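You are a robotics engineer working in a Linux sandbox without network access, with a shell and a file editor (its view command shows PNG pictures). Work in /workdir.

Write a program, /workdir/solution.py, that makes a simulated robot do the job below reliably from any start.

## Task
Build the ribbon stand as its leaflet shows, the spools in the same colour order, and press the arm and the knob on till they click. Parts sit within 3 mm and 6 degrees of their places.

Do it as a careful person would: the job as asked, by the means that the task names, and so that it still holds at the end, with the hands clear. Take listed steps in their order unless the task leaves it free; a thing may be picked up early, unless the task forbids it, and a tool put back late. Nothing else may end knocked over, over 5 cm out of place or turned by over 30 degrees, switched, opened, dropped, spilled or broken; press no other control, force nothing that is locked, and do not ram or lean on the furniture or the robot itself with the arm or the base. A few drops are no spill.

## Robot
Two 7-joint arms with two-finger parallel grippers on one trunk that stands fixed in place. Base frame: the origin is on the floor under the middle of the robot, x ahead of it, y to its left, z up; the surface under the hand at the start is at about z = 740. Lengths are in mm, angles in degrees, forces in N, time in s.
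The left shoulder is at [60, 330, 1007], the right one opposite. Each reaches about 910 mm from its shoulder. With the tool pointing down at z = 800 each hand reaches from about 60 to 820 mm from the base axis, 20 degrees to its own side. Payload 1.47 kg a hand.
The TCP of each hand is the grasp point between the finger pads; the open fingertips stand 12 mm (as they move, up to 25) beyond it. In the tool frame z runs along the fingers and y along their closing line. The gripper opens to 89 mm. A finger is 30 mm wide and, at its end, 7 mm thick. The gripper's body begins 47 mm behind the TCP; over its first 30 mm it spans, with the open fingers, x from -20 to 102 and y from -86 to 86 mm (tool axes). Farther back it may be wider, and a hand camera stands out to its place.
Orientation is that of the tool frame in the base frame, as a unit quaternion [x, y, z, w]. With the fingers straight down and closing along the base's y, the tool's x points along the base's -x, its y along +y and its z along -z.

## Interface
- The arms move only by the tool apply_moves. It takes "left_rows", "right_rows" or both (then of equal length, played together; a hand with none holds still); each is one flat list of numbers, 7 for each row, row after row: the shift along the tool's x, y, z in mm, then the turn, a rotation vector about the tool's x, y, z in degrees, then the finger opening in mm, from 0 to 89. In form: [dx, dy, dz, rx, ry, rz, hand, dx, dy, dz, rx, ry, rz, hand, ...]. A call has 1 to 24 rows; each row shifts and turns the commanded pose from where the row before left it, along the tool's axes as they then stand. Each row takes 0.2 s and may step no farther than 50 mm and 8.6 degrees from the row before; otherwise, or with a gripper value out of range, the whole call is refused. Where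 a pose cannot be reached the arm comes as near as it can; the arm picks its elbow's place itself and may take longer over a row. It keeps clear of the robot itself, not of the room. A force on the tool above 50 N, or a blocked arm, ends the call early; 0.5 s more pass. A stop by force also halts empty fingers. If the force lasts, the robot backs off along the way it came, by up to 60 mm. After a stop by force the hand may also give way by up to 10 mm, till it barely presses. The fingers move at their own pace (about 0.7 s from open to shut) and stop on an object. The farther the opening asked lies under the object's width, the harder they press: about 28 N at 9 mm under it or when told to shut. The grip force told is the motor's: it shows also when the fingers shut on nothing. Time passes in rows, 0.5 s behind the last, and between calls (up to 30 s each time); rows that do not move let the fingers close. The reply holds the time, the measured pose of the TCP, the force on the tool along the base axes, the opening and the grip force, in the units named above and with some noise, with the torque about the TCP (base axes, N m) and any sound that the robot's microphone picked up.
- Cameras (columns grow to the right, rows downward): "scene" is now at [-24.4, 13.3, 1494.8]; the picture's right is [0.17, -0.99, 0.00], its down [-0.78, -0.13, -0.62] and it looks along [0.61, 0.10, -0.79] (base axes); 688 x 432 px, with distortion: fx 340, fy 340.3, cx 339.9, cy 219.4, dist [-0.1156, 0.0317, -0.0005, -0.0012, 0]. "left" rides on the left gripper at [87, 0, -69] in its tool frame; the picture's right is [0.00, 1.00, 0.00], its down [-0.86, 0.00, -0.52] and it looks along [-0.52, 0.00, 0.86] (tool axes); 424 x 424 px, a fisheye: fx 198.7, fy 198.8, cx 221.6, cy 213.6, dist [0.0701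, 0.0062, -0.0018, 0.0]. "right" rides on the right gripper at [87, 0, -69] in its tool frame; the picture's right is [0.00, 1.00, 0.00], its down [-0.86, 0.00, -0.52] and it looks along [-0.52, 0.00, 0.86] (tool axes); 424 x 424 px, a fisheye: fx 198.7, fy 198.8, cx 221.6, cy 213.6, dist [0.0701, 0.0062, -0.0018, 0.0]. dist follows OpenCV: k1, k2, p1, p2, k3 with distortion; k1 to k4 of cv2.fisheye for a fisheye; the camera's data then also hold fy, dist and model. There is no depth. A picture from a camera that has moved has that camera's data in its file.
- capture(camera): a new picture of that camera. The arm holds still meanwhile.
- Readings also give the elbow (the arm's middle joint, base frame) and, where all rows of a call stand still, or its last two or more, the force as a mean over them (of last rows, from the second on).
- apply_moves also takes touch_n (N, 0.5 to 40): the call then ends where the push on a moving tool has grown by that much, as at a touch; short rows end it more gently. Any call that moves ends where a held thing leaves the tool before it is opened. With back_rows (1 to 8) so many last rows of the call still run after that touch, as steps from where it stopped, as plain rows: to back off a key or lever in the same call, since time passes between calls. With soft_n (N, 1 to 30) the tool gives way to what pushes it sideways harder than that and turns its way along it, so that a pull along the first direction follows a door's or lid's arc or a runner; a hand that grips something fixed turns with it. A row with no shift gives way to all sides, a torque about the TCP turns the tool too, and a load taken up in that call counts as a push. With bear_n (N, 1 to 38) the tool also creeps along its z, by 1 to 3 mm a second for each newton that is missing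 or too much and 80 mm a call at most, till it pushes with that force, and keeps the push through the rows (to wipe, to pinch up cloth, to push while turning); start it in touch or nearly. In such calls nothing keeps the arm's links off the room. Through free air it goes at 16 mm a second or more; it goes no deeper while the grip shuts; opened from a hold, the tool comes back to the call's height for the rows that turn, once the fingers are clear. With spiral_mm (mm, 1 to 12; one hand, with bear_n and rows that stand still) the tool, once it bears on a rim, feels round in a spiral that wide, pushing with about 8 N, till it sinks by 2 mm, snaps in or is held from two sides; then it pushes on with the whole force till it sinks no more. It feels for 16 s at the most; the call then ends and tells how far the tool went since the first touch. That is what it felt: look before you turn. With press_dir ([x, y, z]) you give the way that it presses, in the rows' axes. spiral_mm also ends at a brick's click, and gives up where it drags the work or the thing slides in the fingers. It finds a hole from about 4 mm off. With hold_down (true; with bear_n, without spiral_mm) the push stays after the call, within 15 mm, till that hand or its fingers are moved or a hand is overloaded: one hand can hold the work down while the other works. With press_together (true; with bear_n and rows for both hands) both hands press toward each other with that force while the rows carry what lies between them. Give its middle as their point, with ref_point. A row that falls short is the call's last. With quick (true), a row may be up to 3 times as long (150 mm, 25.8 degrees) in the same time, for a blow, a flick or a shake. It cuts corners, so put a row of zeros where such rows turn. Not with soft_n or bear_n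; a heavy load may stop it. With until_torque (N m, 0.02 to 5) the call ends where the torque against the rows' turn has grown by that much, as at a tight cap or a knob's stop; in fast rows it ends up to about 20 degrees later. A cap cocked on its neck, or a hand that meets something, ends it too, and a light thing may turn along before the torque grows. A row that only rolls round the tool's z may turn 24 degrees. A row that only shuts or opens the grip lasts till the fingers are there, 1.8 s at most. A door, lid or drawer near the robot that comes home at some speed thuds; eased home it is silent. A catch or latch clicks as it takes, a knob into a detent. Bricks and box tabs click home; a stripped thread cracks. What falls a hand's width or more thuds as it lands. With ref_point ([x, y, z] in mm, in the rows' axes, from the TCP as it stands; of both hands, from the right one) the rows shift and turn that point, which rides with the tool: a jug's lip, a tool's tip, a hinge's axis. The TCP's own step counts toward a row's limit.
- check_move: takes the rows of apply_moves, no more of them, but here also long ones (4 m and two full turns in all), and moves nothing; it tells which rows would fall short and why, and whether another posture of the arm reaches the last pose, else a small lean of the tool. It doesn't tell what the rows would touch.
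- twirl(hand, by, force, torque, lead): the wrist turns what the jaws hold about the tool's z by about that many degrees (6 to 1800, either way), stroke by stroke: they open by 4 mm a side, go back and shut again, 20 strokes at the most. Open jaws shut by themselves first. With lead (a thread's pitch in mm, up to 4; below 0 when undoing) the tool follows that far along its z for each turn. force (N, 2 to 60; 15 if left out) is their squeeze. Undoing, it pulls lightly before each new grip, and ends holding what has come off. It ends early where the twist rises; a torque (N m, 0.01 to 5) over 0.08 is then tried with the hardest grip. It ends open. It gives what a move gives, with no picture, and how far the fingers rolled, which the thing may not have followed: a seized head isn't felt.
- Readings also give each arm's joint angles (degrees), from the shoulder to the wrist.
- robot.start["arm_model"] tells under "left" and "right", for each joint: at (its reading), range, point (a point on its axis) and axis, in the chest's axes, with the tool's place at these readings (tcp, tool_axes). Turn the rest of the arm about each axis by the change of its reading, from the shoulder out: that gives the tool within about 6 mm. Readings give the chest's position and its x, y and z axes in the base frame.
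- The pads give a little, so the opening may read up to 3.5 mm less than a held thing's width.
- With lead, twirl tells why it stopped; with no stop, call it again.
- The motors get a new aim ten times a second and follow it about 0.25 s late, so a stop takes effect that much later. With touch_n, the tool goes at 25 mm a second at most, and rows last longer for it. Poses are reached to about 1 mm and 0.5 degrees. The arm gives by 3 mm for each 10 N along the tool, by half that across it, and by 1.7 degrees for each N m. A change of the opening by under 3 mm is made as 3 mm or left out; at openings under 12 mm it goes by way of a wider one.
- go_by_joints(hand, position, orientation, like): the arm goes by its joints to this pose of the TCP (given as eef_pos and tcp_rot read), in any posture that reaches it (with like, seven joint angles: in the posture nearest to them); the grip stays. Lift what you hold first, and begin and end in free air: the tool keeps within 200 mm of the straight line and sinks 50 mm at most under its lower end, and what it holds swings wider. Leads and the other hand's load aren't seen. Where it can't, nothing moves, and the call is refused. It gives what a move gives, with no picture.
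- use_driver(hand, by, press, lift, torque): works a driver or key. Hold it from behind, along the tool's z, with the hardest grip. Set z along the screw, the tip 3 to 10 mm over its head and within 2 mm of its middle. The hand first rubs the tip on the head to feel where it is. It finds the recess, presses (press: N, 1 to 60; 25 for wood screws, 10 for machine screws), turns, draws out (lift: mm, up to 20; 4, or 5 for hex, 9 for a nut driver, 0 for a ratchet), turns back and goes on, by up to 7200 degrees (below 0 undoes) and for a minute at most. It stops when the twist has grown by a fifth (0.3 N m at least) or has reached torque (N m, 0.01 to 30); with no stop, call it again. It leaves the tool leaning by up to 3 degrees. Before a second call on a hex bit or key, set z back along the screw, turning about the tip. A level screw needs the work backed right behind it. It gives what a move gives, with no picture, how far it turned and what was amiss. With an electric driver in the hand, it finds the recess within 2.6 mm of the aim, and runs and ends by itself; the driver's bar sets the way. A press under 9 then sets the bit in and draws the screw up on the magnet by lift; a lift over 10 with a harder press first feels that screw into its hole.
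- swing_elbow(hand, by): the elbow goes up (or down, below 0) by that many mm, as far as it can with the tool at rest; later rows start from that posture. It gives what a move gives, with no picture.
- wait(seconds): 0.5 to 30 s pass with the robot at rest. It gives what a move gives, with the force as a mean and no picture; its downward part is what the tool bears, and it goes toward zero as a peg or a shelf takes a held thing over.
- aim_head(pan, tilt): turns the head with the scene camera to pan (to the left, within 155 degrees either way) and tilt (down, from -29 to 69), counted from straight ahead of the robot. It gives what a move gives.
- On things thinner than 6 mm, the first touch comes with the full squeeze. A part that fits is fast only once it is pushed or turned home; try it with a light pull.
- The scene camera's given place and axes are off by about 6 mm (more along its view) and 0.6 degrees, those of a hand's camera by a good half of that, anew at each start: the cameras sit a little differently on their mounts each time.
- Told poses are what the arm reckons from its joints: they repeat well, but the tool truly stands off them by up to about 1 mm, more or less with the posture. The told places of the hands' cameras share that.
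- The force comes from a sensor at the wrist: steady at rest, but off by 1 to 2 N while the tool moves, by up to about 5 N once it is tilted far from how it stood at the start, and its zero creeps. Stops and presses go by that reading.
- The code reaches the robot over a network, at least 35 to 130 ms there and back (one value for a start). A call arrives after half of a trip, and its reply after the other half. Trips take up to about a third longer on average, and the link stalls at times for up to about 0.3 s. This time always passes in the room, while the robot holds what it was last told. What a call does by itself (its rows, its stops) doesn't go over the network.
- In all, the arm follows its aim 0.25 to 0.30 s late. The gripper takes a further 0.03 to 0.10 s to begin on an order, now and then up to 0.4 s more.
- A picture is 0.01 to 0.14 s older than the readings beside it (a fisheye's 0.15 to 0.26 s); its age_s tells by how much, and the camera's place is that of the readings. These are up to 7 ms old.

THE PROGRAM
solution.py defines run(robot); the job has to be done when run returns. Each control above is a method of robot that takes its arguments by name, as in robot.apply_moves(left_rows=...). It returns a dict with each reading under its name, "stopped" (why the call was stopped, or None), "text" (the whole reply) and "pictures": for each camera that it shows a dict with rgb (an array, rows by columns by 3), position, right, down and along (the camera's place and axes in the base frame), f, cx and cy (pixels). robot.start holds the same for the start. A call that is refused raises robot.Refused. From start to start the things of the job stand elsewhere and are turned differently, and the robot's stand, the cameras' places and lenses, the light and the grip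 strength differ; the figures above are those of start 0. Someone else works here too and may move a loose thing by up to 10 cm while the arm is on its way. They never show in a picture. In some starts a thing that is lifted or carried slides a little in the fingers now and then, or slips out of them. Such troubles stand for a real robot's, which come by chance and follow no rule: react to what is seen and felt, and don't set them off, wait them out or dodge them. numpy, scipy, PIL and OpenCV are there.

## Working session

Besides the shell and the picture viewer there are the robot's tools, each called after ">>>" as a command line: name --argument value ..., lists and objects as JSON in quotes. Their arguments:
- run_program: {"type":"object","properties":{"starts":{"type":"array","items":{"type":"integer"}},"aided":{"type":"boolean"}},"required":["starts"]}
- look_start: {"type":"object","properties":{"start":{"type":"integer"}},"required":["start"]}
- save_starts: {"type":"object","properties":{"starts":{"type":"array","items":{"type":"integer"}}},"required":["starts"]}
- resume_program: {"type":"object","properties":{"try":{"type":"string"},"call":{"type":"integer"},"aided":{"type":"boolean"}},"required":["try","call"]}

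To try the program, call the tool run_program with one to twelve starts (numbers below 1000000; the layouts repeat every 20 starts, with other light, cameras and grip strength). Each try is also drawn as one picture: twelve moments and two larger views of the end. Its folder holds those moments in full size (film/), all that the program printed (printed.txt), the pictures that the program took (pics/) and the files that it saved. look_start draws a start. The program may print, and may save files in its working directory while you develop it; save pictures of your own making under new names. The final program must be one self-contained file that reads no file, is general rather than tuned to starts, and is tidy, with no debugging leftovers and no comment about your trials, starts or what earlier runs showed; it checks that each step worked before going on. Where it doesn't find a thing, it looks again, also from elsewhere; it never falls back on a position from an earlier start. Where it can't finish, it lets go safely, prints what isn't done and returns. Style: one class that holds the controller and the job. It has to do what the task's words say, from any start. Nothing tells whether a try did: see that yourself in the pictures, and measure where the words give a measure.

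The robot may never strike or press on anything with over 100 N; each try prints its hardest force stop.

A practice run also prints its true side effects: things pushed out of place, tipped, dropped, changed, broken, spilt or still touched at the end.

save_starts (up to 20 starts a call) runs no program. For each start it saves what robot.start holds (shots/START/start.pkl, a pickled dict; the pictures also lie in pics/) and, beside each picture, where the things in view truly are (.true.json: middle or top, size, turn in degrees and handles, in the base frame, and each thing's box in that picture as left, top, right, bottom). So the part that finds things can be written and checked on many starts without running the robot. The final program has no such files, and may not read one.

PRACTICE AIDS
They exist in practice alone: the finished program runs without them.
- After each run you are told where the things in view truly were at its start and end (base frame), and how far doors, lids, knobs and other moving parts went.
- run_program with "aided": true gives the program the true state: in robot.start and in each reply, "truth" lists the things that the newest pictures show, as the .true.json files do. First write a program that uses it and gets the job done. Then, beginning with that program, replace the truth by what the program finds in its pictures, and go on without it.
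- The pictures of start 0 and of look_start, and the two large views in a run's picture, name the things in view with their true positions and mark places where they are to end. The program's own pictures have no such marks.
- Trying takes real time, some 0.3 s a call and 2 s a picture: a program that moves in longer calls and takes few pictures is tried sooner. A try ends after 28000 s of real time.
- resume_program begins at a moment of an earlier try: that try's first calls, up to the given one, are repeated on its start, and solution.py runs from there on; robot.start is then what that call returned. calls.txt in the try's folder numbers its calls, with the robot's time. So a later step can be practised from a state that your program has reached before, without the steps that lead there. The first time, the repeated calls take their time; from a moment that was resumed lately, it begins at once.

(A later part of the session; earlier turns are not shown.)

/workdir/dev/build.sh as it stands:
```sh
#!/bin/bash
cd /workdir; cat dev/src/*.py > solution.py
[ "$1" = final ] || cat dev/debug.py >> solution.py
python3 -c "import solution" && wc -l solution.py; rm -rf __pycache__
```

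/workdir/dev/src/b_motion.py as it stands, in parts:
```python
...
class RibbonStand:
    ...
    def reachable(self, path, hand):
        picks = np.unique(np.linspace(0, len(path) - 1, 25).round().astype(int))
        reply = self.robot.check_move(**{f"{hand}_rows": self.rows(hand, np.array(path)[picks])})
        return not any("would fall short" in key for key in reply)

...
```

>>> run_program --starts '[2,11,1,4]' --aided true

```text
start 2: the program ran to its end; ended at 37 s after 48 calls; force stops 0; side effects: none; picture: runs/021_start2/film.png
truly, at the start (base frame, mm): ribbon stand plinth middle [598.0, 104.0, 754.0], turned 131.0 degrees; ribbon stand upright middle [609.0, 254.0, 751.0], turned -177.0 degrees; satin ribbon spool middle [639.0, 341.0, 750.0], turned 34.0 degrees; satin ribbon spool middle [513.0, 502.0, 750.0], turned 160.0 degrees; satin ribbon spool middle [515.0, 377.0, 750.0], turned -152.0 degrees; satin ribbon spool middle [418.0, 185.0, 750.0], turned -173.0 degrees; satin ribbon spool middle [759.0, 486.0, 750.0], turned -61.0 degrees; ribbon stand arm middle [443.0, -5.0, 760.0], turned -3.0 degrees; ribbon stand knob middle [458.0, 303.0, 750.0], turned 3.0 degrees; dowel rest middle [443.0, -11.0, 750.0], turned -93.0 degrees; pressure cup middle [482.0, -155.0, 747.0], turned -90.0 degrees; waxer thumb nut middle [482.0, -235.0, 747.0], turned -90.0 degrees; ribbon stand leaflet middle [809.0, 166.0, 873.0], turned -90.0 degrees; worn wax ring middle [482.0, -315.0, 748.0], turned -90.0 degrees
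truly, at the end (base frame, mm): ribbon stand plinth middle [598.0, 104.0, 754.0], turned 131.0 degrees; ribbon stand upright middle [609.0, 254.0, 751.0], turned -177.0 degrees; satin ribbon spool middle [639.0, 341.0, 750.0], turned 34.0 degrees; satin ribbon spool middle [513.0, 502.0, 750.0], turned 160.0 degrees; satin ribbon spool middle [515.0, 377.0, 750.0], turned -152.0 degrees; satin ribbon spool middle [418.0, 185.0, 750.0], turned -173.0 degrees; satin ribbon spool middle [759.0, 486.0, 750.0], turned -61.0 degrees; ribbon stand arm middle [443.0, -5.0, 760.0], turned -3.0 degrees; ribbon stand knob middle [458.0, 303.0, 750.0], turned 3.0 degrees; scrap tray middle [492.0, -445.0, 753.0], turned -90.0 degrees; worn wax ring middle [482.0, -315.0, 748.0], turned -90.0 degrees; waxer thumb nut middle [482.0, -235.0, 747.0], turned -90.0 degrees; new wax ring middle [592.0, -385.0, 748.0], turned -90.0 degrees; pressure cup middle [482.0, -155.0, 747.0], turned -90.0 degrees
Trouble: rows must be a list of 7 to 168 entries.
Trouble: rows must be a list of 7 to 168 entries.
Trouble: rows must be a list of 7 to 168 entries.
Trouble: rows must be a list of 7 to 168 entries.
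Trouble: rows must be a list of 7 to 168 entries.
Trouble: rows must be a list of 7 to 168 entries.
Trouble: rows must be a list of 7 to 168 entries.
Trouble: rows must be a list of 7 to 168 entries.
Trouble: rows must be a list of 7 to 168 entries.
Trouble: rows must be a list of 7 to 168 entries.
Trouble: rows must be a list of 7 to 168 entries.
Trouble: rows must be a list of 7 to 168 entries.
Trouble: rows must be a list of 7 to 168 entries.
Trouble: rows must be a list of 7 to 168 entries.
Trouble: rows must be a list of 7 to 168 entries.
Not done: everything.
done [] calls 48 cpu 3

start 11: the program ran to its end; ended at 41 s after 51 calls; force stops 0; side effects: none; picture: runs/021_start11/film.png
truly, at the start (base frame, mm): ribbon stand plinth middle [665.0, 38.0, 754.0], turned 61.0 degrees; ribbon stand upright middle [682.0, 244.0, 751.0], turned 126.0 degrees; satin ribbon spool middle [596.0, 454.0, 750.0], turned -48.0 degrees; satin ribbon spool middle [483.0, 455.0, 750.0], turned -82.0 degrees; satin ribbon spool middle [792.0, 454.0, 750.0], turned 174.0 degrees; satin ribbon spool middle [476.0, 330.0, 750.0], turned 118.0 degrees; satin ribbon spool middle [570.0, 274.0, 750.0], turned -72.0 degrees; ribbon stand arm middle [528.0, 26.0, 760.0], turned 7.0 degrees; ribbon stand knob middle [493.0, 170.0, 750.0], turned -14.0 degrees; dowel rest middle [530.0, 20.0, 750.0], turned -83.0 degrees; pressure cup middle [532.0, -155.0, 747.0], turned -90.0 degrees; waxer thumb nut middle [532.0, -235.0, 747.0], turned -90.0 degrees; worn wax ring middle [532.0, -315.0, 748.0], turned -90.0 degrees; ribbon stand leaflet middle [871.0, 185.0, 873.0], turned -90.0 degrees
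truly, at the end (base frame, mm): ribbon stand plinth middle [665.0, 38.0, 754.0], turned 61.0 degrees; ribbon stand upright middle [682.0, 244.0, 751.0], turned 126.0 degrees; satin ribbon spool middle [596.0, 454.0, 750.0], turned -48.0 degrees; satin ribbon spool middle [483.0, 455.0, 750.0], turned -82.0 degrees; satin ribbon spool middle [792.0, 454.0, 750.0], turned 174.0 degrees; satin ribbon spool middle [476.0, 330.0, 750.0], turned 118.0 degrees; satin ribbon spool middle [570.0, 274.0, 750.0], turned -72.0 degrees; ribbon stand arm middle [528.0, 26.0, 760.0], turned 7.0 degrees; ribbon stand knob middle [493.0, 170.0, 750.0], turned -14.0 degrees; scrap tray middle [542.0, -445.0, 753.0], turned -90.0 degrees; worn wax ring middle [532.0, -315.0, 748.0], turned -90.0 degrees; waxer thumb nut middle [532.0, -235.0, 747.0], turned -90.0 degrees; new wax ring middle [642.0, -385.0, 748.0], turned -90.0 degrees; pressure cup middle [532.0, -155.0, 747.0], turned -90.0 degrees
Trouble: rows must be a list of 7 to 168 entries.
Trouble: rows must be a list of 7 to 168 entries.
Trouble: rows must be a list of 7 to 168 entries.
Trouble: rows must be a list of 7 to 168 entries.
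Trouble: rows must be a list of 7 to 168 entries.
Trouble: rows must be a list of 7 to 168 entries.
Trouble: rows must be a list of 7 to 168 entries.
Trouble: rows must be a list of 7 to 168 entries.
Trouble: rows must be a list of 7 to 168 entries.
Trouble: rows must be a list of 7 to 168 entries.
Trouble: rows must be a list of 7 to 168 entries.
Trouble: rows must be a list of 7 to 168 entries.
Trouble: rows must be a list of 7 to 168 entries.
Trouble: rows must be a list of 7 to 168 entries.
Trouble: rows must be a list of 7 to 168 entries.
Not done: everything.
done [] calls 51 cpu 3

start 1: the program ran to its end; ended at 40 s after 51 calls; force stops 0; side effects: none; picture: runs/021_start1/film.png
truly, at the start (base frame, mm): ribbon stand plinth middle [534.0, 88.0, 754.0], turned -87.0 degrees; ribbon stand upright middle [497.0, 229.0, 751.0], turned 178.0 degrees; satin ribbon spool middle [409.0, 445.0, 750.0], turned 59.0 degrees; satin ribbon spool middle [531.0, 353.0, 750.0], turned 35.0 degrees; satin ribbon spool middle [508.0, 455.0, 750.0], turned 94.0 degrees; satin ribbon spool middle [321.0, 213.0, 750.0], turned 91.0 degrees; satin ribbon spool middle [379.0, 340.0, 750.0], turned 40.0 degrees; ribbon stand arm middle [315.0, 84.0, 760.0], turned -1.0 degrees; ribbon stand knob middle [382.0, 118.0, 750.0], turned 57.0 degrees; dowel rest middle [316.0, 78.0, 750.0], turned -90.0 degrees; ribbon stand leaflet middle [715.0, 227.0, 873.0], turned -92.0 degrees; pressure cup middle [382.0, -155.0, 747.0], turned -90.0 degrees; waxer thumb nut middle [382.0, -235.0, 747.0], turned -90.0 degrees
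truly, at the end (base frame, mm): ribbon stand plinth middle [534.0, 88.0, 754.0], turned -87.0 degrees; ribbon stand upright middle [497.0, 229.0, 751.0], turned 178.0 degrees; satin ribbon spool middle [409.0, 445.0, 750.0], turned 59.0 degrees; satin ribbon spool middle [531.0, 353.0, 750.0], turned 35.0 degrees; satin ribbon spool middle [508.0, 455.0, 750.0], turned 94.0 degrees; satin ribbon spool middle [321.0, 213.0, 750.0], turned 91.0 degrees; satin ribbon spool middle [379.0, 340.0, 750.0], turned 40.0 degrees; ribbon stand arm middle [315.0, 84.0, 760.0], turned -1.0 degrees; ribbon stand knob middle [382.0, 118.0, 750.0], turned 57.0 degrees; scrap tray middle [392.0, -445.0, 753.0], turned -90.0 degrees; worn wax ring middle [382.0, -315.0, 748.0], turned -90.0 degrees; new wax ring middle [492.0, -385.0, 748.0], turned -90.0 degrees; waxer thumb nut middle [382.0, -235.0, 747.0], turned -90.0 degrees; pressure cup middle [382.0, -155.0, 747.0], turned -90.0 degrees; yarn waxer leaflet middle [721.0, -295.0, 873.0], turned -90.0 degrees
Trouble: rows must be a list of 7 to 168 entries.
Trouble: rows must be a list of 7 to 168 entries.
Trouble: rows must be a list of 7 to 168 entries.
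Trouble: rows must be a list of 7 to 168 entries.
Trouble: rows must be a list of 7 to 168 entries.
Trouble: rows must be a list of 7 to 168 entries.
Trouble: rows must be a list of 7 to 168 entries.
Trouble: rows must be a list of 7 to 168 entries.
Trouble: rows must be a list of 7 to 168 entries.
Trouble: rows must be a list of 7 to 168 entries.
Trouble: rows must be a list of 7 to 168 entries.
Trouble: rows must be a list of 7 to 168 entries.
Trouble: rows must be a list of 7 to 168 entries.
Trouble: rows must be a list of 7 to 168 entries.
Trouble: rows must be a list of 7 to 168 entries.
Not done: everything.
done [] calls 51 cpu 3

start 4: the program ran to its end; ended at 39 s after 51 calls; force stops 0; side effects: none; picture: runs/021_start4/film.png
truly, at the start (base frame, mm): ribbon stand plinth middle [605.0, -89.0, 754.0], turned 172.0 degrees; ribbon stand upright middle [640.0, 61.0, 751.0], turned -42.0 degrees; satin ribbon spool middle [540.0, 331.0, 750.0], turned -87.0 degrees; satin ribbon spool middle [640.0, 319.0, 750.0], turned -143.0 degrees; satin ribbon spool middle [510.0, 55.0, 750.0], turned 22.0 degrees; satin ribbon spool middle [477.0, 179.0, 750.0], turned 117.0 degrees; satin ribbon spool middle [428.0, 323.0, 750.0], turned -42.0 degrees; ribbon stand arm middle [437.0, -86.0, 760.0], turned -9.0 degrees; ribbon stand knob middle [559.0, 225.0, 750.0], turned -54.0 degrees; dowel rest middle [437.0, -93.0, 750.0], turned -99.0 degrees; pressure cup middle [482.0, -255.0, 747.0], turned -90.0 degrees; waxer thumb nut middle [482.0, -335.0, 747.0], turned -90.0 degrees
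truly, at the end (base frame, mm): ribbon stand plinth middle [605.0, -89.0, 754.0], turned 172.0 degrees; ribbon stand upright middle [640.0, 61.0, 751.0], turned -42.0 degrees; satin ribbon spool middle [540.0, 331.0, 750.0], turned -87.0 degrees; satin ribbon spool middle [640.0, 319.0, 750.0], turned -143.0 degrees; satin ribbon spool middle [510.0, 55.0, 750.0], turned 22.0 degrees; satin ribbon spool middle [477.0, 179.0, 750.0], turned 117.0 degrees; satin ribbon spool middle [428.0, 323.0, 750.0], turned -42.0 degrees; ribbon stand arm middle [437.0, -86.0, 760.0], turned -9.0 degrees; ribbon stand knob middle [559.0, 225.0, 750.0], turned -54.0 degrees; worn wax ring middle [482.0, -415.0, 748.0], turned -90.0 degrees; waxer thumb nut middle [482.0, -335.0, 747.0], turned -90.0 degrees; pressure cup middle [482.0, -255.0, 747.0], turned -90.0 degrees; scrap tray middle [492.0, -545.0, 753.0], turned -90.0 degrees; new wax ring middle [592.0, -485.0, 748.0], turned -90.0 degrees; dowel rest middle [437.0, -93.0, 750.0], turned -99.0 degrees
Trouble: rows must be a list of 7 to 168 entries.
Trouble: rows must be a list of 7 to 168 entries.
Trouble: rows must be a list of 7 to 168 entries.
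Trouble: rows must be a list of 7 to 168 entries.
Trouble: rows must be a list of 7 to 168 entries.
Trouble: rows must be a list of 7 to 168 entries.
Trouble: rows must be a list of 7 to 168 entries.
Trouble: rows must be a list of 7 to 168 entries.
Trouble: rows must be a list of 7 to 168 entries.
Trouble: rows must be a list of 7 to 168 entries.
Trouble: rows must be a list of 7 to 168 entries.
Trouble: rows must be a list of 7 to 168 entries.
Trouble: rows must be a list of 7 to 168 entries.
Trouble: rows must be a list of 7 to 168 entries.
Trouble: rows must be a list of 7 to 168 entries.
Not done: everything.
done [] calls 51 cpu 3
```

```bash
cd /workdir && grep -n "linspace(0, len(path) - 1" dev/src/b_motion.py; sed -i 's/np.linspace(0, len(path) - 1, 25)/np.linspace(0, len(path) - 1, 24)/' dev/src/b_motion.py && bash dev/build.sh
```

```text
129:        picks = np.unique(np.linspace(0, len(path) - 1, 25).round().astype(int))
1483 solution.py
```

>>> run_program --starts '[2]' --aided true

```text
start 2: the program ran to its end; ended at 1081 s after 933 calls; force stops 0; side effects: none; picture: runs/022_start2/film.png
truly, at the start (base frame, mm): ribbon stand plinth middle [598.0, 104.0, 754.0], turned 131.0 degrees; ribbon stand upright middle [609.0, 254.0, 751.0], turned -177.0 degrees; satin ribbon spool middle [639.0, 341.0, 750.0], turned 34.0 degrees; satin ribbon spool middle [513.0, 502.0, 750.0], turned 160.0 degrees; satin ribbon spool middle [515.0, 377.0, 750.0], turned -152.0 degrees; satin ribbon spool middle [418.0, 185.0, 750.0], turned -173.0 degrees; satin ribbon spool middle [759.0, 486.0, 750.0], turned -61.0 degrees; ribbon stand arm middle [443.0, -5.0, 760.0], turned -3.0 degrees; ribbon stand knob middle [458.0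, 303.0, 750.0], turned 3.0 degrees; dowel rest middle [443.0, -11.0, 750.0], turned -93.0 degrees; pressure cup middle [482.0, -155.0, 747.0], turned -90.0 degrees; waxer thumb nut middle [482.0, -235.0, 747.0], turned -90.0 degrees; ribbon stand leaflet middle [809.0, 166.0, 873.0], turned -90.0 degrees; worn wax ring middle [482.0, -315.0, 748.0], turned -90.0 degrees
truly, at the end (base frame, mm): ribbon stand plinth middle [613.0, 91.0, 754.0], turned 90.0 degrees; ribbon stand upright middle [613.0, 27.0, 803.0], turned -90.0 degrees; satin ribbon spool middle [613.0, 54.0, 834.0], turned -4.0 degrees; satin ribbon spool middle [613.0, 75.0, 833.0], turned -180.0 degrees; satin ribbon spool middle [613.0, 95.0, 832.0], turned 0.0 degrees; satin ribbon spool middle [418.0, 185.0, 750.0], turned -173.0 degrees; satin ribbon spool middle [759.0, 486.0, 750.0], turned -61.0 degrees; ribbon stand arm middle [613.0, 91.0, 834.0], turned -155.0 degrees; ribbon stand knob middle [458.0, 303.0, 750.0], turned 3.0 degrees; scrap tray middle [492.0, -445.0, 753.0], turned -90.0 degrees; worn wax ring middle [482.0, -315.0, 748.0], turned -90.0 degrees; waxer thumb nut middle [482.0, -235.0, 747.0], turned -90.0 degrees; new wax ring middle [592.0, -385.0, 748.0], turned -90.0 degrees; pressure cup middle [482.0, -155.0, 747.0], turned -90.0 degrees
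Trouble: the green is not on the stand.
Trouble: the green is not on the stand.
Trouble: the green is not on the stand.
Trouble: the green is not on the stand.
Trouble: the green is not on the stand.
Trouble: the green is not on the stand.
Trouble: the green is not on the stand.
Trouble: the green is not on the stand.
Trouble: the green is not on the stand.
Trouble: the green is not on the stand.
Trouble: the green is not on the stand.
Trouble: the green is not on the stand.
Not done: green, blue, purple, knob.
done ['plinth', 'upright', 'arm', 'red', 'yellow'] calls 933 cpu 149
```

```bash
cd /workdir && dev/L 22 2 | grep -v travel | sed -n 1,62p | cut -c1-170
```

```text
 0 survey 0 t 0.00
 60 mount [-0.03,-1.29,-3.24] [-0.3,-0.28,0.21] 739.87 ['red','yellow','green','blue','purple'] plinth err[0.8,0,-0.1]t0 upright err[0.8,0.1,-0.1]t0 red err[0.3,0.1,-0.1]
 60 == build plinth t 79.20
 60 move_part plinth . t 79.20
 72 relocate plinth moved 0.62 sup 0.81 plinth err[0.5,-0.3,-0.2]t0
 74 ! apply_moves stopped in row 2 (left hand): the force on the tool changed by as much as was asked; the commanded pose now lies on the row's line None [651.1,35.4,795.
 80 relocate plinth moved 48.54 sup 0.12 plinth err[4.3,2.4,-0.1]t0
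 88 relocate plinth moved 12.73 sup 0.46 plinth err[0.9,-0,-0.2]t0
 93 relocate plinth moved 0.08 sup 0.75 plinth err[0.9,-0.1,-0.2]t0
 103 picked plinth (-90,0,0) 3.30 w 17.60 sup 0.60 0.63 [-2.05,-86.04,35.82] plinth err[-0.8,-0.7,-1.3]t0
 104 set_down [609.8,89.3,739]/[-90,180] t 127.00
 119 relocate plinth moved 2.63 sup 0.84 plinth err[0.6,-0.3,-0.2]t0
 119 == build upright t 141.10
 119 unbrace t 141.10
 119 move_part upright . t 141.10
 126 relocate upright moved 0.34 sup 0.75 upright err[0.7,-0.2,-0.2]t0
 135 picked upright (0,0,0) 3.25 w 44.00 sup 0.78 0.78 [35.02,-0.11,4.82] upright err[-1,0.4,-0.6]t0
 136 set_down [573,276.2,761]/[-137,-180] t 159.10
 143 ! apply_moves stopped in row 1 (left hand): the force on the tool changed by as much as was asked; the commanded pose now lies on the row's line None [548,252,780.1]
 151 relocate upright moved 24.91 sup 0.14 upright err[0.8,-0.3,-0.2]t0
 156 relocate upright moved 0.18 sup 0.78 upright err[0.7,-0.2,-0.2]t0
 165 picked upright (0,-22,30) 1.05 w 44.00 sup 0.71 0.67 [2.54,-0.16,7.68] upright err[-0.8,0.5,-0.1]t0
 187 held [-0.69,0.09,-0.26] [0.02,0.19,-0.06] sup 0.79 w 44.00 upright err[1,0.2,-1.6]t90
 187 stand sup 0.83 moved [0.11,-0.32,0.11] lean -90.00 plinth err[0.7,-0.6,-0.1]t0
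 200 feed True [0,-0.11] 13.91 [-0.9,0.4,0]
 208 feed True [0,-0.11] 0.52 [-0.7,0.5,0]
 221 stand sup 0.83 moved [-0.3,0.13,-0.06] lean -90.00 plinth err[0.4,-0.5,-0.2]t0
 221 inspect upright short -0.02 sup [0.64,0.49] allow 0.00 upright err[-0.1,0.5,-0.2]t90
 221 == build arm t 246.10
 230 relocate arm moved 1.67 sup 0.66 arm err[0.3,-0.2,-0]t90
 239 picked arm (0,-20,0) 0.52 w 11.90 sup 0.65 0.69 [-54.15,-0.25,36.62] arm err[0.4,0.9,0.1]t90
 257 held [0.44,-0.07,-0.04] [-0.14,-0.21,-0] sup 0.59 w 11.90 arm err[0.8,0.4,-0.1]t90
 257 stand sup 0.63 moved [0.22,1.48,0.02] lean 1.99 plinth err[0.4,-0.6,-0.1]t0 upright err[0.1,2,-0.2]t90
 257 unbrace t 284.90
 267 braced [612.3,-14.6,837.6]/[89,60] [-0.6,-1.8,-0.1]
 277 held [0.08,-0.06,0.17] [-0.06,-0.26,-0] sup 0.60 w 11.90 arm err[-0.2,-0.2,-0.8]t92
 277 stand sup 0.65 moved [-0.25,0.54,-0.02] lean 2.00 plinth err[0.3,-0.1,-0.1]t0 upright err[-0.1,0.5,-0.2]t92
 292 feed True [0,0] 4.98 [-0.5,0.4,0.2]
 292 press 20.00 t 321.60
 302 ! apply_moves None snap [615.9,99.1,851] 11.90
 302 force [-1.2,14.6,1.2] [-3.1,-14.6,2.6]
 315 stand sup 0.83 moved [1.33,1.27,0.05] lean 1.58 plinth err[0.8,-0.3,-0.1]t0 upright err[1.2,0.8,-0.1]t92
 315 inspect arm short -0.18 sup [0.63] allow 0.00 arm err[0.5,0.7,0.1]t92
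 315 == build red t 346.40
 323 relocate red moved 0.44 sup 0.89 red err[0.2,-0.3,-0.1]t0
 332 picked red (60,49,0) 0.74 w 55.60 sup 0.88 0.85 [-16.15,-0.19,23.81] red err[0.5,0.4,0.3]t0
 348 held [0.05,-0.03,0.04] [0,-0.04,-0] sup 0.76 w 55.60 red err[0.4,0.7,0.3]t92
 348 stand sup 0.63 moved [-0.4,0.49,-0.47] lean 1.93 plinth err[0.3,-0.4,-0.2]t0 upright err[0.7,1.1,-0.2]t92 arm err[0.1,1.2,-0.3]t92
 367 feed True [0,0] 94.90 [-0.5,0.6,0.3]
 378 stand sup 0.68 moved [0.13,-0.17,0.32] lean 1.70 plinth err[0.4,-0.1,-0.1]t0 upright err[1,1,-0.1]t92 arm err[0.3,1,-0]t92
 378 inspect red short -0.65 sup [0.59,0.34,0.06,0.1] allow 0.00 red err[1.1,0.8,0.1]t92
 378 == build yellow t 415.50
 389 relocate yellow moved 0.16 sup 0.87 yellow err[-0.3,0.1,-0.1]t0
 401 picked yellow (90,49,0) 0.94 w 54.80 sup 0.86 0.81 [-16.65,-0.2,23.87] yellow err[0.1,0.7,0]t1
 420 held [-0.57,-0.07,-0.1] [0,0,-0] sup 0.76 w 54.30 yellow err[0.3,0.6,-0.1]t91
 420 stand sup 0.71 moved [-0.29,0.63,-0.41] lean 2.08 plinth err[0.3,-0.2,-0.2]t0 upright err[0.6,1.5,-0.4]t92 arm err[0.1,1.6,-0.7]t92 red err[0.8,1.4,-0.3]t92
 435 feed True [0,0] 73.90 [-0.6,0.7,0.5]
 446 stand sup 0.74 moved [0.55,-0.62,0.35] lean 1.76 plinth err[0.5,-0.2,-0.2]t0 upright err[1.1,1,-0.2]t92 arm err[0.6,1,-0.1]t92 red err[1.3,0.8,0]t92
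 446 inspect yellow short -0.88 sup [0.61,0.34,0,0.04] allow 0.45 yellow err[0.5,0.1,0.4]t92
 446 == build green t 488.60
 458 relocate green moved 0.43 sup 0.87 green err[-0.3,0.5,-0.1]t0
 471 picked green (-60,49,0) 1.03 w 55.90 sup 0.86 0.86 [-16.74,-0.18,23.54] green err[0.5,0.3,-0.1]t0
```

```bash
cd /workdir && wc -l dev/src/*.py && ls
```

```text
  257 dev/src/a_geometry.py
  256 dev/src/b_motion.py
  176 dev/src/c_vision.py
  175 dev/src/d_finding.py
  155 dev/src/e_handling.py
  389 dev/src/f_job.py
 1408 total
dev
pics
runs
shots
solution.py
start0
v
```

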